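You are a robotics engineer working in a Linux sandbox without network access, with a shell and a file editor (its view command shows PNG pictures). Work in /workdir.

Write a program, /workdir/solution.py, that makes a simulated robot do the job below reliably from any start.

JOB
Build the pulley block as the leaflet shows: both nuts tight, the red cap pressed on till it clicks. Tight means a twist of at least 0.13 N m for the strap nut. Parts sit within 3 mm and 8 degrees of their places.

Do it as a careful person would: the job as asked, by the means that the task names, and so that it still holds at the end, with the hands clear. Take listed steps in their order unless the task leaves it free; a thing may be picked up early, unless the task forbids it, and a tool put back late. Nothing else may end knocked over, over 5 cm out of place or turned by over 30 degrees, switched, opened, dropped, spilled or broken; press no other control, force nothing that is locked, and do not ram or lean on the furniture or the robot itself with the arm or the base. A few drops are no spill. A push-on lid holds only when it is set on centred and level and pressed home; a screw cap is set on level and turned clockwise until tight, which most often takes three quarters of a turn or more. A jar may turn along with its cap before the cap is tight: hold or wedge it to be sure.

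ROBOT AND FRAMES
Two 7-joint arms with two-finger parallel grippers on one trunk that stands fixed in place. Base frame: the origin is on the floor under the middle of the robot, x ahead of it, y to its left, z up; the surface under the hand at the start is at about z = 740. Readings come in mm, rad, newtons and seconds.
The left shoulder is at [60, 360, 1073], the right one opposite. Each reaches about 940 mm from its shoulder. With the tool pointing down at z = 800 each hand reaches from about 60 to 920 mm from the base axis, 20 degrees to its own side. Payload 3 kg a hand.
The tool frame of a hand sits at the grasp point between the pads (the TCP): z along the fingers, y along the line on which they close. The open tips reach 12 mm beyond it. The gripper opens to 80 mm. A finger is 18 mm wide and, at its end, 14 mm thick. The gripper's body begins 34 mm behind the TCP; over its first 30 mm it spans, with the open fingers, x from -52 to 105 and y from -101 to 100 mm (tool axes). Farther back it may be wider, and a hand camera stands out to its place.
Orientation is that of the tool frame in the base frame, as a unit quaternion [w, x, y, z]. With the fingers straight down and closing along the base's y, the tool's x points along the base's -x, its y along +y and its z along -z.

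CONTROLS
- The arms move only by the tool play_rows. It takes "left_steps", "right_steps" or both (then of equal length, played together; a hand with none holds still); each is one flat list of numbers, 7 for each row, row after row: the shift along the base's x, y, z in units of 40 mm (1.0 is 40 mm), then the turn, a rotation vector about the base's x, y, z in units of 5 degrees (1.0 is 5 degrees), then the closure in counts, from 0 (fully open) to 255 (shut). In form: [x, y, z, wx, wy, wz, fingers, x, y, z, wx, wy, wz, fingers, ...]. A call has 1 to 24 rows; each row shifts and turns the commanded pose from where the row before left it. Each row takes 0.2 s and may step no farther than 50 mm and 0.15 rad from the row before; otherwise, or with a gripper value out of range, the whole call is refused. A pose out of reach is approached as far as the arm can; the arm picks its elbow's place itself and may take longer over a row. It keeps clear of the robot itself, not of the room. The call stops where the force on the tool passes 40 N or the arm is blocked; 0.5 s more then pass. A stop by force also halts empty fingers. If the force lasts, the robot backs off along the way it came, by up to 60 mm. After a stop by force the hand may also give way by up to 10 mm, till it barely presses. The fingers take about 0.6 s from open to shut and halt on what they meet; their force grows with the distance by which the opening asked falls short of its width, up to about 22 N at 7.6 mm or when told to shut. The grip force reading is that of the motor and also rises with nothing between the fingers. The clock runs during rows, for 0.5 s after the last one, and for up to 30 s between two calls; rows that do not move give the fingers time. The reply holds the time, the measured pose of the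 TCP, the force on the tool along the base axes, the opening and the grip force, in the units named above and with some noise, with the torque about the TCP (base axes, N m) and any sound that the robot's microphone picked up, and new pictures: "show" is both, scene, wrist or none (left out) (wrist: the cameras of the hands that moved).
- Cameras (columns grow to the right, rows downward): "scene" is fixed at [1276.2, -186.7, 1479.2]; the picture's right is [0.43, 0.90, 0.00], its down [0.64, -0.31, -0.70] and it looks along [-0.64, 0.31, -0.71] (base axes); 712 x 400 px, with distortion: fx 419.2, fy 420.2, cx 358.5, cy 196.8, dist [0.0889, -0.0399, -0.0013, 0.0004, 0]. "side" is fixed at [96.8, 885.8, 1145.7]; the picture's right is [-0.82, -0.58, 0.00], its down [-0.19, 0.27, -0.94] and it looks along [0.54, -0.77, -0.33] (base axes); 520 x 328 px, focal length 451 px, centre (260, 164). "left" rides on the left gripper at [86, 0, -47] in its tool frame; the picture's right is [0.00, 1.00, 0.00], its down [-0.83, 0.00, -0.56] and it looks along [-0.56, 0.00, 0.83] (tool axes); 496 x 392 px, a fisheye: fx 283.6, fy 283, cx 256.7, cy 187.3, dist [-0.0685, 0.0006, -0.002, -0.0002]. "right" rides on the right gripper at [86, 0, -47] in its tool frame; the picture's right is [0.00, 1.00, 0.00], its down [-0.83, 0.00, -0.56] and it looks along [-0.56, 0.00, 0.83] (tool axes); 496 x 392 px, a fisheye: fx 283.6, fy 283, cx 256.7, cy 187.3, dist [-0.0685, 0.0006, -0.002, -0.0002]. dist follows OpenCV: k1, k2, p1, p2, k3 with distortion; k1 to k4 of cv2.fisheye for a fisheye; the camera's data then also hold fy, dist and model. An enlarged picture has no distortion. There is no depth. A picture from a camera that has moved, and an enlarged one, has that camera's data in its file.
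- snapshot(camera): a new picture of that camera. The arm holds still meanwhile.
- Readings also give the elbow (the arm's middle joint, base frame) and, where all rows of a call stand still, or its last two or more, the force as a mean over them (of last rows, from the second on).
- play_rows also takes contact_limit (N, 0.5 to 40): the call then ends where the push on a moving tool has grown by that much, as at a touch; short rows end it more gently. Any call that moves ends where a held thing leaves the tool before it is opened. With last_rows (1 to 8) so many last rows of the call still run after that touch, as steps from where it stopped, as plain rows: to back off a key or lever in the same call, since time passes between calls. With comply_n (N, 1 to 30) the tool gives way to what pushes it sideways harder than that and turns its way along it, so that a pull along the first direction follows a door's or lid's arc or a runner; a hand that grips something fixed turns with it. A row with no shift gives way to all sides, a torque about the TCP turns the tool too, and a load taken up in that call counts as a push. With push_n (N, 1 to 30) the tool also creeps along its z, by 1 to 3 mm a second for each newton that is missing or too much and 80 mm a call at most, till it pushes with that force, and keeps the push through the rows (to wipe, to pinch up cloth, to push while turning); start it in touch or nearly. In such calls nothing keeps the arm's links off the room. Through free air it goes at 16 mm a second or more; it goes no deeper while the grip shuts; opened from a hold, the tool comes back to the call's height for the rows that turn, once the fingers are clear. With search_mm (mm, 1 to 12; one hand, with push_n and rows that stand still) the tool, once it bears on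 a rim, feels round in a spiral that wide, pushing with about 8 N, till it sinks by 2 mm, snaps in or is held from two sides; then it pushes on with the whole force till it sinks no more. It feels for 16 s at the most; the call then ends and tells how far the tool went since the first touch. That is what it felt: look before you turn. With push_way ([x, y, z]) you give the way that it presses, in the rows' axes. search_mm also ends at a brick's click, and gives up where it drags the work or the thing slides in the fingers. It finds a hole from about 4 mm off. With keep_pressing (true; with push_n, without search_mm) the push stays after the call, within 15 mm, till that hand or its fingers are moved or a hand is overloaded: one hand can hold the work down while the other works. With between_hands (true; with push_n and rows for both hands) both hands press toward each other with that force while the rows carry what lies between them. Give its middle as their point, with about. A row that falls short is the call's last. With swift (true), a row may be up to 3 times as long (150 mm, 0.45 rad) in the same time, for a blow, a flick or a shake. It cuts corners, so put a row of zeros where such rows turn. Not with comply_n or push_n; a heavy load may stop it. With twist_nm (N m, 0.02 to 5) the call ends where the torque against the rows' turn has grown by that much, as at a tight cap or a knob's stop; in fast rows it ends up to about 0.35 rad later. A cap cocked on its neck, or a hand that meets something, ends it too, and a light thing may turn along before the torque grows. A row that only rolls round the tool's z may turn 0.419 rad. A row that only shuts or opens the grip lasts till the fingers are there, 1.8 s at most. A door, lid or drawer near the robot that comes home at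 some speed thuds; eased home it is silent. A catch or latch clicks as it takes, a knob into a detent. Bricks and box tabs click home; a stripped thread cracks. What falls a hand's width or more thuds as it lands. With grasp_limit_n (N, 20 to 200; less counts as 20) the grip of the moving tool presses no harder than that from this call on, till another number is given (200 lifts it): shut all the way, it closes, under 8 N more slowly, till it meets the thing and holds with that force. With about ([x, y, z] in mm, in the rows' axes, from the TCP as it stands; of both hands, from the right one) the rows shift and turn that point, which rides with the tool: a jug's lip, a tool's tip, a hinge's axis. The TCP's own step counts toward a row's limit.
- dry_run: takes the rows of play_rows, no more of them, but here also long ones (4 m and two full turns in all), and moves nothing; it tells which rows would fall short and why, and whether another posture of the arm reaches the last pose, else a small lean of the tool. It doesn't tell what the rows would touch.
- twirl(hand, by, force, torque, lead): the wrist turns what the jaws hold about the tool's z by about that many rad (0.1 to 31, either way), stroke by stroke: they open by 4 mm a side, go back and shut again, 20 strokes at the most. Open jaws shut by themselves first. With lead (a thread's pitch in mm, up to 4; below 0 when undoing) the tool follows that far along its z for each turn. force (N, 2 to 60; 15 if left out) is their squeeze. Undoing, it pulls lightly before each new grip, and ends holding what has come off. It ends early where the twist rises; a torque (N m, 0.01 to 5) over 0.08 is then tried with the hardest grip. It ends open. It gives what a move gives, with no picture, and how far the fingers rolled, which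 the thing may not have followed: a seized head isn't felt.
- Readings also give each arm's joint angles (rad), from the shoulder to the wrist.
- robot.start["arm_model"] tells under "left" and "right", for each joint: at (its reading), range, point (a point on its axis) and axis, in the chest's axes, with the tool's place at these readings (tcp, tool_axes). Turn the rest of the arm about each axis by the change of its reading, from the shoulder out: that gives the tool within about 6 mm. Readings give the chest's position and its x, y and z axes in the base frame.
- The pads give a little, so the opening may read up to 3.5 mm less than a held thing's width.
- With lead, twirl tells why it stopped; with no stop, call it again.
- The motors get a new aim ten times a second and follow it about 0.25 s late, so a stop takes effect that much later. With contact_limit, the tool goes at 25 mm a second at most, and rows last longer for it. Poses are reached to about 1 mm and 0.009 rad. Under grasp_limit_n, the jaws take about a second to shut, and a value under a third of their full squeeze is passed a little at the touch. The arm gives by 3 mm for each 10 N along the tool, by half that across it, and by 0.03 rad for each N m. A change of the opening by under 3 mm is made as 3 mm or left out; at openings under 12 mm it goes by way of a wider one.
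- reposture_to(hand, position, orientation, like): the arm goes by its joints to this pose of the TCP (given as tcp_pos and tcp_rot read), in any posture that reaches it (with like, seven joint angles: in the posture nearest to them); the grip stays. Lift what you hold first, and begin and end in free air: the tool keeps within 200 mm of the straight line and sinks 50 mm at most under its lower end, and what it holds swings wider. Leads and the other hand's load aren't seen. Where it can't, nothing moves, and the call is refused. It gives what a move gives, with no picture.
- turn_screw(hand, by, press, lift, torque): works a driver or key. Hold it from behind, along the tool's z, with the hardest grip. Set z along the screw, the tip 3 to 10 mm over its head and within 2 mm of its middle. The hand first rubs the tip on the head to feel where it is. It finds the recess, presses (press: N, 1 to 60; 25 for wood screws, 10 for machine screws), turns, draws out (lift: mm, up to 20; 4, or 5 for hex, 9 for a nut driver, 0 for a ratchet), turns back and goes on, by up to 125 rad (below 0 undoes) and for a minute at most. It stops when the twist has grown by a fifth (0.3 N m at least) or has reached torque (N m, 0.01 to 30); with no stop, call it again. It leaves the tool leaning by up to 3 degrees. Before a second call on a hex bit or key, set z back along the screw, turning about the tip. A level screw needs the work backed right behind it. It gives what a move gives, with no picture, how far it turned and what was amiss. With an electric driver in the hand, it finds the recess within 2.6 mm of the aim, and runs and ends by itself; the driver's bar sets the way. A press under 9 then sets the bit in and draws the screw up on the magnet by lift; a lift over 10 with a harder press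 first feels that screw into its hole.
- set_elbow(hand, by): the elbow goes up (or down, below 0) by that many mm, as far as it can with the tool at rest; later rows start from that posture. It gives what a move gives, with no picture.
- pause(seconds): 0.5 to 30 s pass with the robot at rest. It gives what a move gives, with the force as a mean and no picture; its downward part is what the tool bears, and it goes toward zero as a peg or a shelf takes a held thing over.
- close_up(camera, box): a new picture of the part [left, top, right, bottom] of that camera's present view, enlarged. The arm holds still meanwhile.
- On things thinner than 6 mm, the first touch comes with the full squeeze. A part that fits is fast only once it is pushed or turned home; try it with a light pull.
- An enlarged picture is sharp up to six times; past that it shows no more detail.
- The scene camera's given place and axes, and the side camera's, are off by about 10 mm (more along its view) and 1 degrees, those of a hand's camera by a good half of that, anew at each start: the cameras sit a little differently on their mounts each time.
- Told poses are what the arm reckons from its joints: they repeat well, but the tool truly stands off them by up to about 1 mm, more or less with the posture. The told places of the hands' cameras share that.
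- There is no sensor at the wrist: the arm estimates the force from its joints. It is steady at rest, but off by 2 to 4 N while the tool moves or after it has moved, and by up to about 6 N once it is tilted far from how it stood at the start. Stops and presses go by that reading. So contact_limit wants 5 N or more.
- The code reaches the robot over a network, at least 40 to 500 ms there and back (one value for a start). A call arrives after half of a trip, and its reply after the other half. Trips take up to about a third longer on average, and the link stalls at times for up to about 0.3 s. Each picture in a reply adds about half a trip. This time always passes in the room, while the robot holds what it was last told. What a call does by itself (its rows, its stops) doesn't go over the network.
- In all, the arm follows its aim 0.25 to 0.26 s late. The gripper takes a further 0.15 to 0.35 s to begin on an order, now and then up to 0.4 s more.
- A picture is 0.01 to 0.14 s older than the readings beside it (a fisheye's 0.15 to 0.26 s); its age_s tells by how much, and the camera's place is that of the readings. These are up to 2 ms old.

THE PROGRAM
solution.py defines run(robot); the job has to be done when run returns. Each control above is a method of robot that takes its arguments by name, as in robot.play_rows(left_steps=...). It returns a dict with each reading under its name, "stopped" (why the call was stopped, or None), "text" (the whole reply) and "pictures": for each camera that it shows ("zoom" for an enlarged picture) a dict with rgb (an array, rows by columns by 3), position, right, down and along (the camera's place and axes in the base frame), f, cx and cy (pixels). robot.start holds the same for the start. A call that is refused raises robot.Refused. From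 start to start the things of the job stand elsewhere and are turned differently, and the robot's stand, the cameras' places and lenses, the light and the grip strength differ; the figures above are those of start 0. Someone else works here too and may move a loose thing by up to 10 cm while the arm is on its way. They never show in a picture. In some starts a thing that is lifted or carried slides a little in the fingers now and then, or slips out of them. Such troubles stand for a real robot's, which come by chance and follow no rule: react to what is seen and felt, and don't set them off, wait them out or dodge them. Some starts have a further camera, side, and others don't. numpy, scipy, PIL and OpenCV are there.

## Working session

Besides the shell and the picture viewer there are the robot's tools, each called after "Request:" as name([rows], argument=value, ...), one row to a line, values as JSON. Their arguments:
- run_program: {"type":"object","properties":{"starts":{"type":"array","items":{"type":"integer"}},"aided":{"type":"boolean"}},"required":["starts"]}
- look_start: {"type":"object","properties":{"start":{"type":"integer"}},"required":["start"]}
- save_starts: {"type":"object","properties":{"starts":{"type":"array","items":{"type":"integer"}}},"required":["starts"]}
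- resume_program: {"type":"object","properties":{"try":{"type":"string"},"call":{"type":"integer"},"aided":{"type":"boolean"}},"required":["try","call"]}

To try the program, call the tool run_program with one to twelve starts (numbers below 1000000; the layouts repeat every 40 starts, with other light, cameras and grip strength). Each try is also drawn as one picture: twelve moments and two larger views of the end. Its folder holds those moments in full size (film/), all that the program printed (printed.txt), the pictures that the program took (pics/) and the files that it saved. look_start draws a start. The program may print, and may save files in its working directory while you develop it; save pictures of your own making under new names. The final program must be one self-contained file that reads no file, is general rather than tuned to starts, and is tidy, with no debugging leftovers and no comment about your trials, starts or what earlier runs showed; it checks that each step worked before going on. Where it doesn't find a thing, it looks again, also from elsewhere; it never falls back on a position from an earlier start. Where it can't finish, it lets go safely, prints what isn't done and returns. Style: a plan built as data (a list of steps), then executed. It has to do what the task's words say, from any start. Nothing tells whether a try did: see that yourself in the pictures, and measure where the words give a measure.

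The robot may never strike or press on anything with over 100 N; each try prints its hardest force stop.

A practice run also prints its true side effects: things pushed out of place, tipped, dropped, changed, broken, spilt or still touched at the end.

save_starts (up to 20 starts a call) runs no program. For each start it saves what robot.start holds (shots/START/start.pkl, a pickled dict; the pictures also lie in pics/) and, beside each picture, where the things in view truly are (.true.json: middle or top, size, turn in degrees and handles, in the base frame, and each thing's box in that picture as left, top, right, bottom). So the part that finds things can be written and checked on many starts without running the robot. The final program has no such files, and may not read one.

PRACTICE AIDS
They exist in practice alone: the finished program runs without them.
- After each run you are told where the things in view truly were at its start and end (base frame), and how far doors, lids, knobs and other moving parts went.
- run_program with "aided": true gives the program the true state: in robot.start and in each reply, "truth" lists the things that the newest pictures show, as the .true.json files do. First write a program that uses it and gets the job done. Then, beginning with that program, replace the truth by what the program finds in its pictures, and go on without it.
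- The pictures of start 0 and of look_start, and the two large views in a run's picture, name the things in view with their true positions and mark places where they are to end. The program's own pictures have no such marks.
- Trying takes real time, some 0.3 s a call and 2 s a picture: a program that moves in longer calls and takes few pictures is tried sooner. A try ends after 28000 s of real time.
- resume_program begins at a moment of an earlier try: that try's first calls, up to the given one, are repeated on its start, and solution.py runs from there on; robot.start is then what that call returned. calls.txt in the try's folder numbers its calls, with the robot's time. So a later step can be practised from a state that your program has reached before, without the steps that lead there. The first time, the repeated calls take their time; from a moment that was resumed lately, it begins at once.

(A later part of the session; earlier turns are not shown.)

```bash
cd /workdir && cat src/c_parts.py src/f_bench.py src/h_terrain.py
```

```text
# ---------------------------------------------------------------- the parts

PIN_SPACING = 44.0


def tube(radius, height, hole):
    return Shape([barrel(radius, height, 0.5), bore(hole, height, 0.5)])


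def plate(outline, height, edge):
    rim = Wall([(-edge, 0), (0, edge), (0, height - edge), (-edge, height)], outline=outline)
    return Shape([rim, bore(5.5, height, 0.4)] + [bore(3.55, height, 0.4, (x, 0)) for x in (PIN_SPACING, -PIN_SPACING)])


def eye(middle, radius, wire):
    t, corners = np.linspace(-np.pi / 2, np.pi / 2, 9), np.radians(np.arange(0, 360, 30))
    loop = evenly(radius * np.c_[np.cos(corners), np.sin(corners)], 72)
    ring = [Wall(np.c_[side * wire * np.cos(t), 7.5 + wire * np.sin(t)], (middle, 0), loop, side, creases=False)
            for side in (1, -1)]
    neck = Wall([(0, 5.2), (0, 9.8)], (12.5, 0), evenly(oval(5.5, 4.9, 20), 40))
    return Shape([barrel(9, 15, 0.5), bore(3.4, 15, 0.5)], ring, [neck])


@dataclass(frozen=True, eq=False)
class Grip:
    """A way to hold a part: the pads close to width along the y of frame, on a band that runs along its z."""
    width: float
    band: float
    frame: np.ndarray
    cost: float = 0.0
    aside: float = 0.0  # a hand that stands off the middle by this much draws the part over as it shuts

    @property
    def opening(self):
        return min(self.width + 9 + 2 * abs(self.aside), 80)


def round_grips(width, low, high, length=None):
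    """Across the bore; a part of this length may lie on its side, and be held by its ends or from rim to rim."""
    grips = [Grip(width, high - low, pose((low + high) / 2 * UP), abs(aside) * 0.6, aside)
             for aside in ((0, -14, 14, -24, 24) if length else (0,))]
    for skew, cost in ((90, 8), (45, 14), (-45, 14)) if length else ():
        turn = about((0, 1, 0), -90) @ about(UP, skew)
        grips.append(Grip(abs(turn[1, 1]) * width + abs(turn[2, 1]) * length, 10, pose(length / 2 * UP, turn), cost))
    return grips


def plate_grips(width, height, places, asides):
    return [Grip(width, height, pose((x, 0, height / 2)), abs(x) / 10 + 8 * bool(aside) + abs(aside) / 3, aside)
            for x in sorted({*places, *np.negative(places)}) for aside in sorted({*asides, *np.negative(asides)})]


def eye_grips(middle, radius):
    """By the boss, by the ring, or from end to end."""
    return [*(Grip(18, 15, pose((0, 0, 7.5), about(UP, yaw)), abs(yaw) / 10) for yaw in range(-45, 46, 15)),
            Grip(2 * radius, 5, pose((middle, 0, 7.5)), 14),
            Grip(middle + radius + 9, 5, pose(((middle + radius - 9) / 2, 0, 7.5), about(UP, 90)), 14)]


@dataclass(frozen=True, eq=False)
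class Kind:
    shape: Shape
    colour: str
    grips: list
    rests: tuple = (0,)  # the tilts about its y at which it may lie
    round: bool = True
    flips: bool = True  # either face may be the top

    @property
    def flat(self):
        return not self.round and len(self.shape.pieces) == 1

    @property
    def over(self):
        """The change of its frame that turns it over."""
        return pose(self.shape.high[2] * UP, about((1, 0, 0), 180))

    @property
    def sides(self):
        return [np.eye(4), self.over] if self.flips else [np.eye(4)]


SHEAVE = Shape([Wall([(28, 0), (28, 1.7), (23.5, 7), (28, 12.3), (28, 14)]), bore(8.4, 14, 1.0)])
NUT = Shape([Wall([(7.5, 0), (7.5, 6), (9.8, 6.01), (10.5, 6.8), (10.8, 7.5), (10.8, 16), (10.55, 16.6), (10.1, 17)]),
             Wall([(3.2, 0), (3.2, 17)], side=-1)])
CAP = Shape([Wall([(8.9, 0), (9.5, 0.6), (9.5, 8.9), (9.4, 9.2), (9.5, 9.5), (9.5, 12), (5.3, 14.8), (4.6, 15)]),
             Wall([(5.8, 0), (5.1, 0.7), (5.1, 10), (0, 10.01)], side=-1)])
CHEEK, STRAP = plate(oval(63, 29.5, 2.56), 7, 0.6), plate(stadium(55, 11), 4, 0.4)
KINDS = {
    "bush": Kind(tube(8, 14.4, 5.4), "brass", round_grips(16, 0, 14.4, 14.4), (0, 90)),
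    "spacer": Kind(tube(9, 15, 3.4), "black", round_grips(18, 0, 15, 15), (0, 90)),
    "washer": Kind(tube(12, 4, 5.4), "brass", round_grips(24, 0, 4)),
    "sheave": Kind(SHEAVE, "pale", round_grips(56, 0, 14), (0, 12)),
    "nut": Kind(NUT, "brass", round_grips(21.4, 7, 17, 17), (0, 90, 180), flips=False),
    "cap": Kind(CAP, "red", round_grips(19, 3, 12, 15), (0, 90, 180), flips=False),
    "cheek": Kind(CHEEK, "teak", plate_grips(59, 7, (0, 22), (0, 6)), round=False),
    "strap": Kind(STRAP, "pale", plate_grips(22, 4, (0, 20, 34, 43), (0, 10, 18)), round=False),
    "large eye": Kind(eye(33, 14, 3.5), "pale", eye_grips(33, 17.5), (-2, 6), round=False),
    "small eye": Kind(eye(27, 8, 2.5), "pale", eye_grips(27, 10.5), (0, 11), round=False),
}

# The base stands in a jig on a mat. The frame of the mat lies on its top, under the centre pin, with x away from the
# robot. The frame of the base is the same but for its x, which runs along the row of pins to the left.
MAT_TOP, MAT_THICKNESS, MAT_HALF = 749.0, 9.0, np.array([160.0, 350.0])
MAT = Shape([Wall([(0, -MAT_THICKNESS), (0, 0)], outline=mirrored(MAT_HALF, count=204))])
LEAFLET = pose((200, 0, -MAT_THICKNESS), about((0, 1, 0), 25))
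LEAFLET_SIZE = np.array([210.0, 300.0])
PIN_TOP = 95.0
PINS, TIPS = (Shape([Wall([(5, low), (5, 92.5), (3.5, PIN_TOP)])],
                    *([Wall([(3, low), (3, 92), (2, 94)], (x, 0))] for x in (PIN_SPACING, -PIN_SPACING)))
              for low in (10.5, 80.5))
FOOT = Shape([Wall([(-0.6, 3.5), (0, 4.1), (0, 9.9), (-0.6, 10.5)], outline=oval(63, 29.5, 2.56))])
JIG = Shape([Wall([(0, 0), (0, 9)], outline=mirrored((73, 21.5), (49.2, 38.9), count=160)),
             Wall([(0, 0), (0, 9)], outline=mirrored((65.5, 16.7), (45.5, 31.3), count=160), side=-1)])
STAND = Shape(*PINS.pieces, *FOOT.pieces, *JIG.pieces)
QUARTER = pose(turn=about(UP, 90))
REST_HEIGHT = 8.0  # of the rests under the plates
# Pegs and rests on the mat: x, y, half the length, half the width, height.
RESTS = np.array([(x, 115.5, 3.5, 3.5, 7) for x in (-110, -55, 0)] + [(x, 196, 2, 2, 7) for x in (-103, -41, 21, 83)]
                 + [(25, y, 2, 2, 9) for y in (-105, -165)] + [(85, y, 10, 3, 8) for y in (107, 123)]
                 + [(-49, -138, 18, 4, 4), (-114, -132, 12, 4, 5)] + [(110, y, 15, 3, 8) for y in (-26, 26)]
                 + [(x, y, 22, 4, 8) for x in (-105, 0, 105) for y in (-294, -242)])


# ---------------------------------------------------------------- the plan


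@dataclass(frozen=True)
class Step:
    """A part goes on a pin, with its underside at the height seat and its x turned by heading from that of the base."""
    action: str
    name: str
    pin: float
    seat: float
    heading: float = 0.0

    @property
    def place(self):
        return pose((self.pin, 0, self.seat), about(UP, self.heading))


LEFT, CENTRE, RIGHT = PIN_SPACING, 0.0, -PIN_SPACING
PLAN = [
    Step("thread", "bush", CENTRE, 10.5),
    Step("thread", "sheave", CENTRE, 10.5),
    Step("thread", "spacer", LEFT, 10.5),
    Step("thread", "spacer", RIGHT, 10.5),
    Step("thread", "cheek", CENTRE, 25.5),
    Step("thread", "bush", CENTRE, 32.5),
    Step("thread", "sheave", CENTRE, 32.5),
    Step("thread", "small eye", LEFT, 32.5),
    Step("thread", "large eye", RIGHT, 32.5, heading=180),
    Step("thread", "cheek", CENTRE, 47.5),
    Step("thread", "bush", CENTRE, 54.5),
    Step("thread", "sheave", CENTRE, 54.5),
    Step("thread", "spacer", LEFT, 54.5),
    Step("thread", "spacer", RIGHT, 54.5),
    Step("thread", "cheek", CENTRE, 69.5),
    Step("thread", "strap", CENTRE, 76.5),
    Step("screw", "nut", LEFT, 80.5),
    Step("screw", "nut", RIGHT, 80.5),
    Step("thread", "washer", CENTRE, 80.5),
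    Step("press", "cap", CENTRE, 85.5),
]



# ---------------------------------------------------------------- the bench

KNOWN = np.array([[-240.0, -560.0], [300.0, 580.0]])  # the part of the table that is searched, in the mat's frame


@dataclass(eq=False)
class Part:
    name: str
    pose: np.ndarray
    score: float = 1.0  # how surely it was recognised
    evidence: float = 0.0
    threaded: bool = False  # it is on a pin
    weighed: bool = False  # it may stay where it is till its turn
    failures: int = 0

    @property
    def kind(self):
        return KINDS[self.name]

    @property
    def shape(self):
        return self.kind.shape

    @property
    def middle(self):
        return carry(self.pose, self.shape.middle)

    @property
    def tilt(self):
        return angle(UP, self.pose[:3, 2])

    def turned(self, R):
        return replace(self, pose=pose(self.middle - R @ self.shape.middle, R))

    def plain(self):
        """The same part with its frame turned, as far as its symmetry allows, to z up and y level."""
        R = self.pose[:3, :3]
        if self.kind.flips and R[2, 2] < 0:
            R = R @ about((1, 0, 0), 180)
        if self.kind.round:
            tilt = angle(UP, R[:, 2])
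            R = about(UP, heading(R[:, 2]) if 3 < tilt < 177 else 0) @ about((0, 1, 0), tilt)
        return self.turned(R)

    def squared(self):
        """A plain round part, stood on its end or laid on its side, whichever is nearer."""
        return self.turned(about(UP, heading(self.pose[:3, 1]) - 90) @ about((0, 1, 0), 90 * round(self.tilt / 90)))


class Bench:
    """What is known of the things on the table."""

    def __init__(self, mat):
        self.mat, self.jig, self.base = mat, mat @ QUARTER, mat @ QUARTER
        self.loose, self.built = [], []
        self.shunned = []  # poses of the tool at which something went wrong
        self.gone = []  # parts that a close look did not bear out

    def missing(self):
        wanted = Counter(step.name for step in PLAN[len(self.built):])
        return wanted - Counter(part.name for part in self.loose)

    def named(self, name):
        return [part for part in self.loose if part.name == name]

    def stack(self, steps):
        placed = [(KINDS[step.name].shape, self.base @ step.place) for step in steps]
        return [(JIG, self.jig), (FOOT, self.base), (PINS, self.base), *placed]

    def scattered(self, *without):
        return [(part.shape, part.pose) for part in self.loose if part not in without]

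    def solids(self, *without):
        """All things but these parts and the parts of these steps."""
        return self.stack(step for step in self.built if step not in without) + self.scattered(*without)

    def around(self, point, radius, *without):
        """The solids near enough to hide some of the ball with this radius round point."""
        near = [(shape, T) for shape, T in self.solids(*without)
                if np.linalg.norm((carry(T, shape.middle) - point)[:2]) < shape.radius + radius + 1.2 * shape.high[2]]
        return near + [(MAT, self.mat)] * int(self.floor(point) < MAT_TOP)

    def taken(self, point):
        return any(shape.gap(carry(inverse(T), point)) < 4 for shape, T in self.scattered())

    def hulls(self, solids):
        """Convex bunches of points for the rests and these solids."""
        rests = [carry(self.mat, list(itertools.product((x - a, x + a), (y - b, y + b), (0, height))))
                 for x, y, a, b, height in RESTS]
        return rests + [carry(T, hull) for shape, T in solids for hull in shape.hulls]

    def floor(self, points):
        """The height of the mat or the table under these points."""
        beside = (np.abs(carry(inverse(self.mat), points)[..., :2]) > MAT_HALF).any(-1)
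        return MAT_TOP - MAT_THICKNESS * beside

    def support(self, points):
        """The same, but for points over the block the height of the plate or sheave under them."""
        heights = self.floor(points)
        for shape, T in self.stack(self.built):
            if shape in (JIG, FOOT, CHEEK, SHEAVE, STRAP):
                local = carry(inverse(T), points)
                over = (shape.pieces[0][0].gap(local) < -2.5) & (local[..., 2] > shape.high[2] - 3)
                heights = np.where(over, np.maximum(heights, T[2, 3] + shape.high[2]), heights)
        return heights

    def on_block(self, part):
        return (self.support(carry(part.pose, part.shape.skin)) > MAT_TOP).any()

    def fitted(self):
        return [Part(step.name, self.base @ step.place) for step in self.built]


def occluder(solids, tool=None, width=0.0):
    """A test for the points that these solids, or a hand at the pose tool, hide from an eye."""
    steps = np.r_[0.3, 1, 2, 3.5, 5:130:2.5][:, None]

    def hidden(eye, points):
        rays = points[:, None] + unit(eye - points)[:, None] * steps
        hit = np.zeros(rays.shape[:2], bool)
        for shape, T in solids:
            local = carry(inverse(T), rays)
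            near = ((local > shape.low) & (local < shape.high)).all(-1)
            if near.any():
                hit[near] |= shape.gap(local[near]) < -0.1
        if tool is not None:
            local = carry(inverse(tool), rays)
            near = (np.abs(local[..., 0]) < 25) & (local[..., 2] < 14)
            hit[near] |= hand_gap(local[near], width) < 1
        return hit.any(1)

    return hidden


# ---------------------------------------------------------------- keeping clear


def surface(boxes, spacing):
    """Points on the open faces of boxes in the tool frame, but for those that face the wrist."""
    points = []
    for box in boxes:
        axes = [np.linspace(low, high, int(np.ceil((high - low) / spacing)) + 1) for low, high in box.reshape(3, 2)]
        grid = np.stack(np.meshgrid(*axes), -1).reshape(-1, 3)
        points.append(grid[(grid[:, :2] == box[0:4:2]).any(1) | (grid == box[1::2]).any(1)])
    ahead = np.vstack(points)[:, None] + [0, 0, 0.5]
    covered = ((ahead > boxes[:, 0::2]) & (ahead < boxes[:, 1::2])).all(2).any(1)
    return np.vstack(points)[~covered].astype(np.float32)


BODY_POINTS = np.vstack([surface(BODY[:-1], 8.1), surface(BODY[-1:], 19)])


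@functools.lru_cache(64)
def finger_points(narrow, wide):
    """Points on what the fingers sweep between two openings."""
    one = surface(FINGER + np.array([0, 0, narrow, wide, 0, 0]) / 2, 4.6)
    return np.vstack([one, one * np.float32([1, -1, 1])])


class Terrain:
    """A height map of the bench in the mat's frame, grown by a margin for the fingers, the hand and the wrist."""
    CELL, CORNER, SIZE = 1.5, (-330, -600), (480, 820)
    MARGINS = {"fingers": (1.5, 1), "near fingers": (4.5, 0), "hand": (3, 3), "near hand": (9, 7), "wrist": (55, 50)}

    def __init__(self, bench, solids, target=None, margin=(0, 0)):
        """The target is no obstacle to the fingers."""
        self.to_cells = np.diag([1 / self.CELL] * 2 + [1, 1]) @ inverse(bench.mat @ pose([*self.CORNER, -MAT_TOP]))
        y, x = (self.CORNER[k] + self.CELL * np.ogrid[:self.SIZE[1], :self.SIZE[0]][1 - k] for k in (1, 0))
        table = MAT_TOP - MAT_THICKNESS
        ground = np.where((np.abs(x) < MAT_HALF[0]) & (np.abs(y) < MAT_HALF[1]), MAT_TOP, table)
        slope = np.clip((x - LEAFLET[0, 3]) / LEAFLET[0, 2], 0, LEAFLET_SIZE[1]) * LEAFLET[2, 2]
        ground = np.maximum(ground, table + slope * (np.abs(y) < LEAFLET_SIZE[0] + 3)).astype(np.float32)
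        bare = self.raised(ground, bench.hulls(solids))
        whole = self.raised(bare, [carry(target.pose, hull) for hull in target.shape.hulls]) if target else bare
        self.maps = {}
        for level, (aside, above) in self.MARGINS.items():
            kernel = np.ones([2 * round((aside + margin[0]) / self.CELL) + 1] * 2, np.uint8)
            self.maps[level] = cv2.dilate(bare if "fingers" in level else whole, kernel) + above + margin[1]

    def raised(self, heights, hulls):
        tops = np.zeros_like(heights)
        for hull in sorted(hulls, key=lambda hull: hull[:, 2].max()):
            outline = cv2.convexHull(np.round(carry(self.to_cells, hull)[:, :2]).astype(np.int32))
            cv2.fillConvexPoly(tops, outline, float(hull[:, 2].max()))
        return np.maximum(heights, tops)

    def rise(self, level, points, poses=np.eye(4)[None]):
        """How far points, carried by each of a stack of poses, have to rise to be clear; below zero if they are."""
        if not len(poses):
            return np.zeros(0)
        rows, points = np.float32(self.to_cells @ poses), np.float32(np.c_[points, np.ones(len(points))].T)
        x, y, z = (rows[:, k] @ points for k in range(3))
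        return (cv2.remap(self.maps[level], x, y, cv2.INTER_NEAREST, borderMode=cv2.BORDER_REPLICATE) - z).max(1)

    def lift(self, arm, poses, narrow, wide, near=""):
        """The same for the arm, its fingers moving between two openings."""
        last, wrist = arm.joints(poses)
        links = [last] + [wrist + share * (arm.shoulder - wrist) for share in (0, 0.12, 0.24)]
        return np.max([self.rise(near + "fingers", finger_points(narrow, wide), poses),
                       self.rise(near + "hand", BODY_POINTS, poses),
                       *(self.rise("wrist", [[0, 0, 0]], shifted(poses, link - poses[:, :3, 3])) for link in links)], 0)
```

```bash
cd /workdir && cat src/i_planning.py; cat dev/tracer.py; cat dev/odd.sh dev/tr.sh dev/resume.py dev/sol_full.py dev/sol_notwirl.py
```

```text
# ---------------------------------------------------------------- planning a move

PAD_DEPTH = 7.0  # how far beyond the TCP the pads hold a part
RELAY_COST = 20.0


@dataclass
class Move:
    """An arm takes a part at pick and lets it go at put, from where it comes to rest at goal."""
    arm: Arm
    part: Part
    grip: Grip
    pick: np.ndarray
    frame: np.ndarray  # the part's pose, turned within its symmetry so that it is carried onto goal
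    put: np.ndarray
    goal: np.ndarray
    cost: float
    final: bool = True

    def outcome(self):
        """The part as it lies after it has been put down on the mat."""
        part = Part(self.part.name, self.goal).plain()
        if part.kind.round:
            part = part.squared()
            part.pose[2, 3] += MAT_TOP - carry(part.pose, part.shape.skin)[:, 2].min()
        return part


@functools.cache
def grasps(kind, grip):
    """The tool's poses in a part's frame for one of its grips, and their costs."""
    yaws, pitches = ((0,), range(-180, 180, 6)) if kind.round and grip.frame[2, 2] > 0.9 else ((0, 180), range(-48, 49, 6))
    rolls = range(-9, 10, 3) if kind.flat else (0,)
    tools, costs = [], []
    for yaw, pitch, roll, off in itertools.product(yaws, pitches, rolls, (0, -3, 3, -6, 6)):
        R = hand_turn(yaw, pitch, roll)
        tool = grip.frame @ pose(R @ [-off, 0, -PAD_DEPTH], R)
        if len(kind.shape.pieces) > 1:
            skin = carry(inverse(tool), kind.shape.skin)
            if hand_gap(skin, grip.width).min() < -0.8 or hand_gap(skin, grip.opening).min() < 2:
                continue
        tools.append(tool)
        costs.append(grip.cost + abs(roll) + abs(off) / 2)
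    return np.reshape(tools, (-1, 4, 4)), np.array(costs)


def purchase(grip, held):
    """For each pose of the part in the tool, how well the pad that has less of the band holds it; 1 is enough."""
    lines = np.array([(0, y, z) for y in (-0.5, 0.5) for z in np.linspace(-0.5, 0.5, 30)]) * [0, grip.width, grip.band]
    points = carry_all(held @ grip.frame, lines)
    on_pad = (np.abs(points[..., 0]) < 8.5) & (np.abs(points[..., 2] - 3.25) < 8.75)
    return on_pad.reshape(-1, 2, 30).mean(2).min(1) * max(grip.band / 10, 1)


def alike(kind, T):
    """The poses in which a part looks as it does at T."""
    yaws = range(0, 360, 15 if kind.round else 180 if kind.flat else 360)
    return np.array([T @ pose(turn=about(UP, yaw)) @ side for yaw in yaws for side in kind.sides])


def resting(kind, spot, rest):
    """Poses in which a part may be let go at a spot of the mat so as to lie at the tilt rest, and their costs."""
    goals, costs = [], []
    tips = range(-21, 22, 7) if kind.round else (0,)
    for yaw, tip, sign in itertools.product(range(0, 360, 30 if rest else 15), tips, (1, -1) if rest else (1,)):
        R = about(UP, yaw) @ about((0, 1, 0), sign * rest + tip)
        T = pose([*(spot - R @ kind.shape.middle)[:2], MAT_TOP - (kind.shape.skin @ R[2]).min()], R)
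        goals += [T @ side for side in kind.sides]
        costs += [(tip * kind.shape.radius / (65 if rest else 130)) ** 2] * len(kind.sides)
    return np.array(goals), np.array(costs)


def cheapest(moves):
    return min(filter(None, moves), key=lambda move: move.cost, default=None)


class Planner:
    """Finds the next move of a part toward the place of a step: straight there, or by way of a spot on the mat."""

    def __init__(self, arms, bench, part, step, taken=None):
        """With taken, the part is in a hand already."""
        self.arms, self.bench, self.part, self.step = arms, bench, part, step
        self.solids = bench.stack(PLAN[:PLAN.index(step)]) + bench.scattered(part)
        self.terrain = Terrain(bench, self.solids)
        self.taken = taken or self.picks(part, bench.solids(part, step))

    def strain(self, arm, poses):
        """The cost of the arm's posture; poses like those at which something went wrong cost more."""
        cost = (lean(poses) / 14) ** 2 + 12 * np.abs(poses[:, 2, 1]) + (arm.winding(poses) / 70) ** 2
        cost += (np.maximum(arm.stretch(poses) - EASY, 0) / 7) ** 2
        for T in self.bench.shunned:
            cost += 6 * ((turn_between(poses, T) < 29) & (np.linalg.norm(poses[:, :3, 3] - T[:3, 3], axis=1) < 30))
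        return cost

    def picks(self, part, solids):
        """The best way to take each grasp that can be had, as rows of arm, grip, tool poses, frames and costs."""
        kind, terrain, taken, least = part.kind, Terrain(self.bench, solids, part), [], np.inf
        turned = part.pose @ np.array([pose(turn=about(UP, yaw)) for yaw in range(0, 360, 15 if kind.round else 360)])
        grips = [grip for grip in kind.grips if not (part.threaded and grip.aside)]
        for grip, arm in itertools.product(sorted(grips, key=lambda grip: grip.cost), self.arms):
            if grip.cost > least + 3:
                break
            tools, costs = grasps(kind, grip)
            frames = turned @ pose(grip.aside * grip.frame[:3, 1])
            every = frames[:, None] @ tools
            turn, grasp = np.nonzero(arm.reaches(every))
            poses, frames = every[turn, grasp], frames[turn]
            poses = shifted(poses, np.maximum(terrain.lift(arm, poses, grip.width, grip.opening), 0)[:, None] * UP)
            share = purchase(grip, np.linalg.inv(poses) @ frames)
            poses, frames, grasp, share = (column[share > 0.35] for column in (poses, frames, grasp, share))
            if len(poses):
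                tight = terrain.lift(arm, poses, grip.width, grip.opening, "near ") > 0.5
                costs = costs[grasp] + self.strain(arm, poses) + 5 * tight + 45 * np.maximum(1 - share, 0) ** 2
                order = np.argsort(costs)
                best = order[np.unique(grasp[order], return_index=True)[1]]
                taken.append((arm, grip, poses[best], frames[best], costs[best]))
                least = min(least, costs.min())
        return taken

    def moves(self, part, taken, goals, goal_costs, fall, most_lean=50, most_turn=180):
        """The moves from these picks to these goals, the best first.

        The part falls where the hand cannot follow it down: fall gives the greatest height and the cost of each mm.
        A hand that may hardly lean is also kept over the part's middle.
        """
        found = []
        for arm, grip, poses, frames, costs in taken:
            puts = goals[:, None] @ (np.linalg.inv(frames) @ poses)
            turns = turn_between(puts, poses) * (most_turn < 180)
            centred = (np.linalg.norm(puts[..., :2, 3] - goals[:, None, :2, 3], axis=-1) < 2) | (most_lean > 5)
            goal, pick = np.nonzero(arm.reaches(puts) & (lean(puts) < most_lean) & (turns < most_turn) & centred)
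            puts = puts[goal, pick]
            costs = costs[pick] + goal_costs[goal] + self.strain(arm, puts) + turns[goal, pick] / 6
            some = np.argsort(costs)[:800]
            drops = np.maximum(self.terrain.lift(arm, puts[some], grip.width, grip.width + 9), 0)
            found += [Move(arm, part, grip, poses[pick[k]], frames[pick[k]], shifted(puts[k], drop * UP), goals[goal[k]],
                           costs[k] + fall[1] * drop) for k, drop in zip(some, drops) if drop <= fall[0]]
        return sorted(found, key=lambda move: move.cost)

    def direct(self, part=None, near=False):
        """The best move straight to the pin, of the part as it lies or as it would lie; near if it is at the pin."""
        taken = self.picks(part, self.solids) if part else self.taken
        part, step = part or self.part, self.step
        goals = alike(part.kind, self.bench.base @ step.place)
        fall = max(PIN_TOP - 25 - step.seat, 4) + 4 * near, 0.1 if part.kind.round or part.kind.flat else 0.4
        most_lean = ((37, 45) if step.action == "thread" else (2, 4.5))[near]
        return cheapest(self.moves(part, taken, goals, np.zeros(len(goals)), fall, most_lean, 55 if near else 180))

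    def free(self, points, poses):
        """Whether the mat is bare under the points, carried by each of the poses."""
        flattened = pose((MAT_TOP + 7.5) * UP, np.diag([1, 1, 0])) @ poses
        on_mat = (self.bench.floor(carry_all(poses, points)) == MAT_TOP).all(1)
        return on_mat & (self.terrain.rise("near hand", points, flattened) < 0)

    def spots(self):
        """Free places on the mat, those first that both arms reach well."""
        grid = self.bench.mat @ np.array([pose((x, y, 0)) for x in range(-135, 136, 15) for y in range(-315, 316, 15)])
        room = min(self.part.shape.high[1] + 10, 30) * np.linspace(-1, 1, 9)
        disc = np.array([(x, y, 0) for x in room for y in room if np.hypot(x, y) <= room[-1]])
        grid = grid[self.free(disc, grid)]
        crowded, grid = ~self.free(1.6 * disc, grid), grid[:, :3, 3]
        far = np.max([np.linalg.norm((grid - arm.shoulder)[:, :2], axis=1) for arm in self.arms], 0)
        costs = np.maximum(far, 720) + 60 * crowded + np.linalg.norm(grid - self.part.middle, axis=1) / 10
        spots = []
        for point in grid[np.argsort(costs)]:
            if all(np.linalg.norm(point - other) > 45 for other in spots):
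                spots.append(point)
        return spots[:16]

    def relay(self):
        """The best move to a free spot: one from which the part goes straight on, or else one that lays it better."""
        part, shape, found = self.part, self.part.shape, []
        inner = np.vstack([shape.middle + share * (shape.skin - shape.middle) for share in (1, 0.75, 0.5, 0.25)])
        rests = [0] + [rest for rest in (90, 180) if rest in part.kind.rests and rest < part.tilt + 55]
        for rest, spot in itertools.product(rests, self.spots() if self.taken else []):
            if len(found) >= 4 or found and rest:
                break
            goals, costs = resting(part.kind, spot, rest)
            free = self.free(inner, goals)
            options = self.moves(part, self.taken, goals[free], costs[free], fall=(10 if part.kind.flat else 3, 1))
            axis = 2 if rest else 0
            turns = rest or not part.kind.round
            ways = {turns and round(heading(move.goal[:3, axis]) / 45): move for move in options[::-1]}
            for move in sorted(ways.values(), key=lambda move: move.cost)[:8 if rest else 4]:
                move.cost, move.final = move.cost + RELAY_COST + self.onward(move.outcome()), False
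                found += [move] if np.isfinite(move.cost) else []
        return cheapest(found)

    def onward(self, part):
        """The cost of going on with a part that would lie like this; each further move turns it a quarter upright."""
        if part.tilt < 45:
            return getattr(self.direct(part), "cost", np.inf)
        found, quarters = [np.inf], round(part.tilt / 90)
        for _, _, poses, frames, costs in self.picks(part, self.solids):
            over = -(poses[:, :3, 2] * frames[:, :3, 2]).sum(1)
            turnable = (np.abs(over) if part.kind.flips else over) > (0.6 if quarters == 1 else -0.8)
            found += list(costs[turnable] + quarters * RELAY_COST)
        return min(found)

    def tap(self):
        """An arm, and the pose in which its shut fingertips have pressed the high side of the part level; or None."""
        part, found = self.part.plain(), []
        top, hull = carry(part.pose, part.shape.high[2] * UP), part.shape.hulls[0]
        rim = carry(part.pose, hull[hull[:, 2] == hull[:, 2].max()][::2])
        tools = np.array([pose(turn=hand_turn(yaw, pitch)) @ pose((x, y, -12)) for yaw, pitch, x, y
                          in itertools.product(range(0, 360, 15), range(-36, 37, 12), (-4, 4), (-8, 0, 8))])
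        for arm, spot in itertools.product(self.arms, rim[rim[:, 2] > (top[2] + rim[:, 2].max()) / 2 - 0.5]):
            poses = shifted(tools, [*spot[:2], top[2] - 2])
            poses = poses[arm.reaches(poses)]
            poses = poses[self.terrain.lift(arm, poses, 0, 0) < 0]
            tight = self.terrain.lift(arm, poses, 0, 0, "near ") > 0
            found += [(cost, arm, T) for cost, T in zip(self.strain(arm, poses) + 5 * tight - 4 * spot[2], poses)]
        return min(found, key=lambda item: item[0])[1:] if found else None

    def threatened(self):
        """Whether the growing block will make the part much harder to take than it is now."""
        now, then = (min((row[-1].min() for row in taken), default=np.inf)
                     for taken in (self.taken, self.picks(self.part, self.bench.stack(PLAN[:PLAN.index(self.step)]))))
        return then > now + 15


def next_move(arms, bench, parts, step):
    planners = [Planner(arms, bench, part, step) for part in parts]
    best = cheapest(planner.direct() for planner in planners)
    for planner in planners:
        if not best or best.final and best.cost > RELAY_COST + 12:
            best = cheapest([best, planner.relay()])
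    return best
"""Dev wrapper: logs what the kit does."""
import kit, pickle, sys, time, traceback, numpy as np, cv2, resource
from kit import *
from dv import draw, sheet
from plan1 import desc, text
NAMES={id(k.shape):n for n,k in KINDS.items()}|{id(getattr(kit,n)):n for n in('PINS','TIPS','FOOT','JIG','MAT','STAND')}
LOG=open('trace.txt','w'); REC=open('fits.pkl','wb'); S=dict(link=None,calls=0,pics=0,ims=[],ctx='',b=None,step='')
def log(*a):
    t=S['link'].readings.get('time_s',0) if S['link'] else 0
    print('%4d %6.1f'%(S['calls'],t),*a,file=LOG,flush=True)
def f(v,n=1): return '['+' '.join('%.*f'%(n,x) for x in np.ravel(v))+']'
def wrap_(owner,name,after=None,before=None,ctx=None):
    real=getattr(owner,name)
    def w(*a,**k):
        old=S['ctx']
        if ctx: S['ctx']=ctx
        pre=before(*a,**k) if before else None
        try: r=real(*a,**k)
        except Lost as e:
            if ctx or name=='check_hold': log('LOST in',name,f(e.place,0))
            raise
        finally: S['ctx']=old
        if after: after(r,pre,*a,**k)
        return r
    setattr(owner,name,w)
real_call=Link.call
def call(self,control,**a):
    S['link']=self; r=real_call(self,control,**a); S['calls']+=1
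    if control=='close_up': S['pics']+=1; r['pictures']['zoom']['n']=S['pics']
    side=a.get('hand') or ('left' if 'left_steps' in a else 'right' if 'right_steps' in a else None)
    opts={k:v for k,v in a.items() if not k.endswith('steps') and k!='hand'}
    if side and (opts or r.get('stopped') or r.get('heard') or 'out of reach' in r['text'] or S['ctx']=='press'):
        log('   ',control,side[0],opts,'tcp',f(r[side+'_tcp_pos']),'F',f(r[side+'_force']),'w',r[side+'_width'],'STOP:'+r['stopped'][:150] if r.get('stopped') else '','HEARD:%s'%r['heard'] if r.get('heard') else '','rolled %s'%r['fingers rolled'] if 'fingers rolled' in r else '','OUT OF REACH' if 'out of reach' in r['text'] else '')
    if side and 'out of reach' in r['text'] and control!='reposture_to': i=r['text'].find('out of reach'); log('      ',r['text'][i+45:].split('\n')[0][:140])
    if side and (np.abs(np.array(r[side+'_joint angles'])[[0,2]]).sum()>3.4 or r[side+'_joint angles'][3]<0.6 or 'out of reach' in r['text']): log('       JOINTS',side,f(r[side+'_joint angles'],2),f(r[side+'_tcp_pos'],0))
    return r
Link.call=call
real_view=View.__init__
def vinit(self,p,*a): real_view(self,p,*a); self.n=p.get('n')
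View.__init__=vinit
real_occ=kit.occluder
def occ(solids,tool=None,width=0.0):
    h=real_occ(solids,tool,width); h.args=([(NAMES[id(s)],T) for s,T in solids],tool,width); return h
kit.occluder=occ
def vdict(v): return {k:x for k,x in v.__dict__.items() if k not in('rgb','slopes','layers')}
def a_align(r,_,view,shape,guesses,reach,spread,hidden=None,tries=1):
    if S['ctx'] in('','survey'): return
    n=NAMES[id(shape)]; g=guesses[0]
    pickle.dump(dict(ctx=S['ctx'],step=S['step'],view=vdict(view),shape=n,guesses=guesses,reach=reach,spread=spread,hidden=hidden and hidden.args,pose=r.pose,support=r.support),REC); REC.flush()
    log('     fit',S['ctx'],n,'pic',view.n,'sup %.2f'%r.support,'d',f(carry(r.pose,shape.middle)-carry(g,shape.middle)),'rot',f(np.degrees(rotvec(r.pose[:3,:3]@g[:3,:3].T))))
    S['ims'].append(cv2.imencode('.jpg',draw(view,shape,r.pose,hidden,size=200,text='%s %s\n%d %.2f'%(S['ctx'],n,view.n,r.support),crop=n!='PINS'))[1])
wrap_(kit,'align',a_align)
def a_ident(r,_,view,point,bench,close): pickle.dump(dict(ctx='identify',view=vdict(view),point=point,score=r.score,shape=r.name,pose=r.pose,mat=bench.mat),REC); log('     seen',r.name,'%.2f'%r.score,f(r.middle,0),'tilt %.0f'%r.tilt,'pic',view.n)
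wrap_(kit,'identify',a_ident)
wrap_(kit,'fit_mount',lambda r,_,*a:log('mount sup %.2f'%r.support,f(r.pose[:3,3]),'%.1f'%heading(r.pose[:3,0]),f(r.mount[:3,3])))
B=Builder
wrap_(B,'survey',lambda r,_,s,*a,**k:log('survey done; missing',dict(s.bench.missing()),'cpu %.0f'%time.process_time()),ctx='survey')
wrap_(B,'take_bearings',lambda r,_,s:pickle.dump(dict(ctx='bench',mat=s.bench.mat,parts=[(p.name,p.pose) for p in s.bench.loose]),REC))
wrap_(B,'examine',ctx='examine'); wrap_(B,'measure_load',ctx='load'); wrap_(B,'measure_pins',lambda r,_,s,a:log('     base',f(s.bench.base[:3,3]),'%.1f'%heading(s.bench.base[:3,0])),ctx='pins'); wrap_(B,'check_hold'); wrap_(B,'press',ctx='press')
def a_insp(r,_,s,arm,step,*a,**k):
    off=inverse(s.bench.base@step.place)@r.pose; log('  SEAT',step.name,f(off[:3,3]),'tilt %.1f yaw %.1f'%(r.tilt,heading(off[:3,0])))
wrap_(B,'inspect',a_insp,ctx='inspect')
wrap_(Arm,'grip',lambda r,_,a,o,**k:None if o else log('     shut to %.1f'%a.width))
wrap_(B,'take',lambda r,_,s,m:log('  take',text(m)+' w %.1f g %.0f'%(m.arm.width,m.arm.reading('grip_force')),'' if r else 'FAILED'))
wrap_(B,'search_block',lambda r,_,s,*a:log('block searched; missing',dict(s.bench.missing()),'cpu %.0f'%time.process_time(),[(p.name,f(p.middle,0),'%.2f t%.0f'%(p.score,p.tilt)) for p in s.bench.loose if s.bench.on_block(p)]),ctx='survey')
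wrap_(B,'choose',lambda r,_,s,*a:None if r else log('  NO MOVE'))
wrap_(B,'still_there',lambda r,_,*a:None if r else log('  NOT THERE'),ctx='there')
wrap_(B,'lead_home',before=lambda s,part,step:log('  LEAD HOME',step.name))
wrap_(B,'set_aside',before=lambda s,m,step:log('  SET ASIDE',step.name))
wrap_(B,'square_up',before=lambda s:log('STEP square real %.0f'%(time.time()-T0)))
T0=time.time()
def no_twirl():
    real=B.sits
    B.screw=lambda s,arm:s.thread(arm)
    B.sits=lambda s,part,step:step.name=='nut' or real(s,part,step)
wrap_(B,'bring',lambda r,_,s,m,step:log('  bring',r,'bottom %.1f'%(m.arm.held().pose[2,3]-s.bench.base[2,3]),'lat',f((m.arm.held().pose-s.bench.base@step.place)[:2,3])))
def b_step(s,step): pickle.dump(dict(ctx='state',call=S['calls'],built=len(s.bench.built),mat=s.bench.mat,base=s.bench.base,parts=[(p.name,p.pose,p.weighed) for p in s.bench.loose],mounts=[a.mount for a in s.arms]),REC); REC.flush(); S['step']='%d %s'%(PLAN.index(step),step.name); log('STEP',S['step'],'cpu %.0f real %.0f'%(time.process_time(),time.time()-T0))
wrap_(B,'carry_out',before=b_step)
def run(robot):
    t=time.time()
    try: kit.run(robot)
    except Exception: print(traceback.format_exc()[-1500:])
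    finally:
        print('at',S['step'],'calls',S['calls'],'pics',S['pics'],'cpu %.0f real %.0f MB %d'%(time.process_time(),time.time()-t,resource.getrusage(0).ru_maxrss/1024))
        for k in range(0,len(S['ims']),48): sheet([cv2.imdecode(i,1) for i in S['ims'][k:k+48]],8,'fits%d.jpg'%(k//48))
#!/bin/bash
# unusual events of runs
for d in runs/$1_start*; do echo "== $d"; grep -n "LOST\|FAILED\|NO MOVE\|NOT THERE\|LEAD HOME\|SET ASIDE\|bring False\|passed its limit\|left the tool\|OUT OF REACH\|reposture\|blocked\|block searched\|Traceback" $d/trace.txt | sed "s/{[^}]*}//; s/; the commanded.*//; s/(the readings.*//" | awk '{$1=$1};1' | cut -c1-${2:-130} | head -${3:-14}; done
#!/bin/bash
# notable lines of a trace
grep -v "  fit \|  seen \|  base \|shut to" runs/$1/trace.txt | grep -v "play_rows.*contact_limit.*w [0-9.]* *$" | cut -c1-${2:-200}
import tracer, pickle, kit, os
from tracer import log, f
from dv import *
def builder(robot,run,step=None):
    s=int(run.split('start')[1]); path=f'/workdir/shots/{s}/start.pkl'
    old=pickle.load(open(path if os.path.exists(path) else '/workdir/shots/0/start.pkl','rb'))
    for k in('arm_model','pictures'): robot.start[k]=old[k]
    b=Builder(robot)
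    for side in('left','right'): b.link.robot.start[side+'_joint angles']=old[side+'_joint angles']
    R=records(run); st=[r for r in R if r['ctx']=='state' and r['built']==step]
    if st:
        r=st[0]; b.bench=Bench(r['mat']); b.bench.base=r['base']; b.bench.built=PLAN[:step]; b.bench.loose=[Part(n,p,weighed=w) for n,p,w in r['parts']]
        for a,m in zip(b.arms,r['mounts']): a.mount=m
    else: b.bench=bench_rec(run)
    for a in b.arms: a.opening=a.width
    return b
import sys; sys.path[:0]=['/workdir','/workdir/dev']
from tracer import run
import sys; sys.path[:0]=['/workdir','/workdir/dev']
from tracer import run, no_twirl
no_twirl()
```

```bash
cd /workdir && ls runs | tail -22 && sed -n '/STEP 16/,$p' runs/030_start54/trace.txt | cut -c1-210 | head -90
```

```text
027_start12
027_start26
027_start31
027_start32
027_start33
027_start36
027_start4
027_start6
027_start8
027_start9
028_start12
029_start32
030_start40
030_start43
030_start46
030_start47
030_start50
030_start53
030_start54
030_start55
030_start56
030_start76
 633 1221.4 STEP 16 nut cpu 209 real 1689
 635 1224.8      fit examine nut pic 204 sup 0.60 d [-1.4 1.7 1.6] rot [0.6 0.6 0.6]
 635 1224.8      fit examine nut pic 204 sup 0.31 d [1.1 0.0 -1.0] rot [-0.8 -2.5 -0.1]
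 635 1224.8      fit examine nut pic 204 sup 0.60 d [-1.4 1.7 1.6] rot [0.6 0.6 0.6]
 635 1224.8      fit examine nut pic 204 sup 0.31 d [1.2 0.0 -1.2] rot [-0.7 -2.5 0.2]
 637 1229.5      fit examine nut pic 205 sup 0.72 d [-1.2 -0.7 2.5] rot [0.1 0.2 -0.2]
 637 1229.5      fit examine nut pic 205 sup 0.24 d [0.0 0.3 5.9] rot [1.4 0.4 1.3]
 640 1234.5      fit there nut pic 206 sup 0.58 d [0.1 0.7 0.4] rot [0.5 0.7 -0.1]
 643 1239.5     play_rows r {'contact_limit': 7.0} tcp [719.0 -38.6 767.5] F [1.3 -3.0 4.4] w 31.3    
 644 1241.0      shut to 19.7
 644 1241.0   take nut r (718 -38 767 y15 p0 r0)->(564 45 848 y89 p0 r0) drop 0 cost 1 sh 1.0 st 652 w 19.7 g 41 
 646 1244.7      fit load nut pic 207 sup 0.70 d [-1.2 -0.6 0.4] rot [-27.4 0.2 -0.0]
 646 1244.7      fit load nut pic 207 sup 0.33 d [0.1 -0.3 0.4] rot [1.3 -1.3 -0.0]
 647 1244.7      fit pins PINS pic 208 sup 0.52 d [0.0 0.4 0.2] rot [0.0 0.0 6.0]
 647 1244.7      base [564.3 2.2 748.7] 89.9
 651 1251.8     play_rows r {'contact_limit': 7.0} tcp [565.6 45.6 861.4] F [2.0 -0.9 1.9] w 19.7 STOP:stopped in row 4 (right hand): the force on the tool changed by as much as was asked; the commanded pose no
 654 1255.1      fit load nut pic 209 sup 0.68 d [-0.1 -0.9 -1.3] rot [-26.6 0.2 0.0]
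 654 1255.1      fit load nut pic 209 sup 0.29 d [0.3 -0.1 0.1] rot [0.9 -1.9 0.0]
 655 1255.1      fit pins PINS pic 210 sup 0.37 d [-0.8 0.7 0.4] rot [0.0 0.0 6.4]
 655 1255.1      base [563.5 2.9 749.1] 90.3
 661 1264.8     play_rows r {'contact_limit': 7.0} tcp [564.6 45.0 854.7] F [-0.9 -2.4 4.3] w 19.7 STOP:stopped in row 5 (right hand): the force on the tool changed by as much as was asked; the commanded pose n
 661 1264.8   bring True bottom 87.1 lat [0.1 -1.0]
 662 1267.2     play_rows r {'push_n': 4} tcp [564.8 45.3 854.7] F [-1.4 -3.5 3.9] w 19.7    
 663 1286.2     twirl r {'by': 6.3, 'force': 15, 'torque': 0.2, 'lead': 1.0} tcp [565.4 46.6 853.0] F [2.7 -1.6 0.7] w 31.9   rolled 6.283 
 664 1346.6     twirl r {'by': 20, 'force': 15, 'torque': 0.2, 'lead': 1.0} tcp [565.3 45.8 846.3] F [-0.6 -1.0 0.7] w 31.9   rolled 15.708 
 665 1407.5     twirl r {'by': 20, 'force': 15, 'torque': 0.2, 'lead': 1.0} tcp [567.7 44.6 841.7] F [2.0 -0.2 1.0] w 31.9   rolled 12.566 
 666 1437.9     twirl r {'by': 20, 'force': 15, 'torque': 0.2, 'lead': 1.0} tcp [568.5 44.6 840.8] F [1.3 -2.0 3.0] w 32.2 STOP:the twist at the wrist rose to the torque asked for  rolled 2.915 
 667 1451.4     twirl r {'by': 20, 'force': 15, 'torque': 0.2, 'lead': 1.0} tcp [567.8 45.2 840.6] F [1.1 -0.8 3.9] w 31.9 STOP:the twist at the wrist rose to the torque asked for  rolled 0.367 
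 669 1453.6      fit inspect nut pic 211 sup 0.27 d [2.0 0.9 7.0] rot [-0.1 7.7 0.6]
 669 1453.6      fit inspect nut pic 211 sup 0.25 d [0.8 -0.1 -0.6] rot [0.1 -1.9 -0.5]
 672 1461.0      fit inspect nut pic 212 sup 0.17 d [1.6 -0.2 -4.6] rot [-1.0 4.7 0.0]
 674 1466.8      fit inspect nut pic 213 sup 0.47 d [2.7 -0.3 5.2] rot [4.3 1.2 0.8]
 674 1466.8      fit inspect nut pic 213 sup 0.32 d [0.7 -0.9 -1.3] rot [-3.5 -1.4 0.4]
 674 1466.8   SEAT nut [0.3 -2.6 5.3] tilt 4.5 yaw 0.8
 674 1466.8   LEAD HOME nut
 681 1482.6     play_rows l {'contact_limit': 7.0} tcp [566.0 45.7 853.9] F [-0.2 -1.7 -0.3] w 29.9    
 682 1484.0      shut to 19.7
 682 1484.0   take nut l (566 45 853 y-13 p-2 r3)->(563 46 848 y-14 p0 r0) drop 0 cost 3 sh 1.0 st 520 w 19.7 g 41 
 683 1486.3     play_rows l {'contact_limit': 7.0} tcp [564.3 45.7 853.8] F [-0.4 -3.2 -0.3] w 19.4 STOP:stopped in row 7 (left hand): the force on the tool changed by as much as was asked; the commanded pose n
 684 1488.8     play_rows l {'push_n': 4} tcp [564.4 45.8 853.7] F [0.4 -2.0 3.9] w 19.4    
 685 1500.4     twirl l {'by': 6.3, 'force': 15, 'torque': 0.2, 'lead': 1.0} tcp [563.7 46.3 854.0] F [-1.3 -0.5 -0.5] w 31.6 STOP:the twist at the wrist rose to the torque asked for  rolled 0.035 
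 686 1512.5     twirl l {'by': 20, 'force': 15, 'torque': 0.2, 'lead': 1.0} tcp [564.1 46.3 854.0] F [0.2 0.0 -0.8] w 31.6 STOP:the twist at the wrist rose to the torque asked for  rolled 0.0 
 688 1514.6      fit inspect nut pic 214 sup 0.56 d [3.0 -1.7 4.2] rot [2.0 2.1 -1.3]
 688 1514.6      fit inspect nut pic 214 sup 0.35 d [0.7 -0.4 -0.7] rot [-1.0 -0.8 -1.2]
 688 1514.6   SEAT nut [-1.4 -2.7 4.2] tilt 2.9 yaw -1.3
 688 1514.6 STEP 17 nut cpu 214 real 3885
 691 1523.5      fit examine nut pic 215 sup 0.66 d [-0.3 1.2 0.7] rot [0.3 0.8 -1.8]
 691 1523.5      fit examine nut pic 215 sup 0.28 d [0.2 -0.1 0.2] rot [-1.0 -1.7 0.1]
 691 1523.5      fit examine nut pic 215 sup 0.66 d [-0.4 1.2 1.0] rot [0.3 1.1 1.6]
 691 1523.5      fit examine nut pic 215 sup 0.29 d [2.2 0.4 -1.9] rot [0.2 -3.1 -0.9]
 694 1528.2      fit there nut pic 216 sup 0.64 d [-0.5 -0.4 -0.1] rot [-0.1 0.8 0.2]
 698 1534.5     play_rows r {'contact_limit': 7.0} tcp [484.4 3.1 767.1] F [2.8 -1.1 2.3] w 31.9    
 699 1535.8      shut to 19.7
 699 1535.8   take nut r (484 2 767 y15 p18 r0)->(474 -44 768 y59 p11 r0) drop 0 cost 24 RELAY sh 1.0 st 437 w 19.7 g 41 
 701 1541.4     play_rows r {'contact_limit': 7.0} tcp [474.9 -44.1 769.2] F [2.0 -1.1 4.1] w 19.7    
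 704 1545.4      fit examine nut pic 217 sup 0.72 d [-2.4 0.1 1.8] rot [0.5 0.7 -0.7]
 704 1545.4      fit examine nut pic 217 sup 0.31 d [0.9 0.5 -1.1] rot [0.2 -2.4 -3.9]
 707 1549.1      fit there nut pic 218 sup 0.61 d [-0.3 -1.0 0.8] rot [0.1 0.6 -0.2]
 711 1555.4     play_rows r {'contact_limit': 7.0} tcp [473.8 -42.4 767.8] F [2.0 -0.9 3.2] w 29.6    
 712 1556.8      shut to 20.6
 712 1556.8   take nut r (473 -42 768 y45 p0 r0)->(563 -41 848 y75 p0 r0) drop 0 cost 0 sh 1.0 st 444 w 20.6 g 40 
 714 1560.7      fit load nut pic 219 sup 0.63 d [-0.9 -1.5 1.2] rot [-26.5 7.5 -0.0]
 714 1560.7      fit load nut pic 219 sup 0.24 d [-0.1 -0.1 0.3] rot [1.9 -0.4 -0.0]
 715 1560.7      fit pins PINS pic 220 sup 0.44 d [1.0 -1.0 0.5] rot [0.0 -0.0 -0.1]
 715 1560.7      base [564.6 2.0 749.5] 84.2
 718 1566.6     play_rows r {'contact_limit': 7.0} tcp [561.1 -41.6 857.7] F [1.7 -0.3 -3.7] w 20.3 STOP:stopped in row 4 (right hand): the force on the tool changed by as much as was asked; the commanded pose 
 721 1569.9      fit load nut pic 221 sup 0.68 d [-1.5 -1.3 -1.4] rot [-41.1 15.5 -0.6]
 721 1569.9      fit load nut pic 221 sup 0.29 d [0.1 0.3 -0.1] rot [1.8 -1.1 -0.0]
 722 1569.9      fit pins PINS pic 222 sup 0.00 d [0.0 0.0 0.0] rot [0.0 0.0 0.0]
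 722 1569.9      base [564.6 2.0 749.5] 84.2
 724 1573.5      fit load nut pic 223 sup 0.81 d [-0.6 -2.6 -0.4] rot [-37.7 14.4 -0.2]
 724 1573.5      fit load nut pic 223 sup 0.41 d [-1.7 1.6 -0.2] rot [-0.2 -0.1 0.3]
 725 1573.5      fit pins PINS pic 224 sup 0.00 d [0.0 0.0 0.0] rot [0.0 0.0 0.0]
 725 1573.5      base [564.6 2.0 749.5] 84.2
 725 1573.5   bring False bottom 136.4 lat [-56.8 18.0]
 725 1573.5   SET ASIDE nut
 726 1576.9     play_rows r {} tcp [486.1 10.7 869.3] F [2.9 0.2 -4.5] w 19.7 STOP:stopped in row 5 (right hand): the force on the tool passed its limit at 46 N (the readings are from after the stop); the comma
 728 1580.3     play_rows r {} tcp [467.2 47.2 844.4] F [0.0 -3.1 -1.0] w 20.3 STOP:stopped in row 7 (right hand): the force on the tool passed its limit at 54 N (the readings are from after the stop); the comm
 730 1583.4     play_rows r {} tcp [464.8 57.9 843.9] F [-0.2 -3.3 2.1] w 20.3 STOP:stopped in row 5 (right hand): the force on the tool passed its limit at 48 N (the readings are from after the stop); the comm
 732 1586.6     play_rows r {} tcp [462.9 63.0 843.5] F [-0.9 -1.4 5.9] w 13.3 STOP:stopped in row 5 (right hand): the force on the tool passed its limit at 111 N (the readings are from after the stop); the com
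 734 1589.7     play_rows r {} tcp [463.9 63.1 844.1] F [3.6 2.3 5.2] w 13.3 STOP:stopped in row 5 (right hand): the force on the tool passed its limit at 89 N (the readings are from after the stop); the comman
 736 1592.8     play_rows r {} tcp [463.0 65.4 843.6] F [3.2 1.6 6.1] w 13.0 STOP:stopped in row 5 (right hand): the force on the tool passed its limit at 51 N (the readings are from after the stop); the comman
 738 1595.8     play_rows r {} tcp [463.7 32.2 852.7] F [0.3 -1.0 3.1] w 13.3 STOP:stopped in row 5 (right hand): the force on the tool passed its limit at 40 N (the readings are from after the stop); the comma
 741 1601.7     play_rows r {'contact_limit': 7.0} tcp [472.0 -46.0 767.8] F [1.3 -0.7 3.2] w 13.0    
 743 1607.7        JOINTS right [-2.04 0.35 1.77 2.27 -0.41 0.98 -0.02] [540 -520 1020]
 744 1609.2        JOINTS right [-2.04 0.35 1.77 2.27 -0.41 0.98 -0.02] [540 -520 1020]
 745 1610.4        JOINTS right [-2.04 0.35 1.77 2.27 -0.41 0.98 -0.02] [540 -520 1020]
 746 1615.0     reposture_to r {'position': [540.0, -520.1, 1020.0], 'orientation': [0.001, 0.001, 1.0, 0.0], 'like': [0.361, -0.086, 0.094, 2.173, 0.012, 1.056, 0.443]} tcp [540.2 -520.3 1019.8] F [2.3 -0.1 1.
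```

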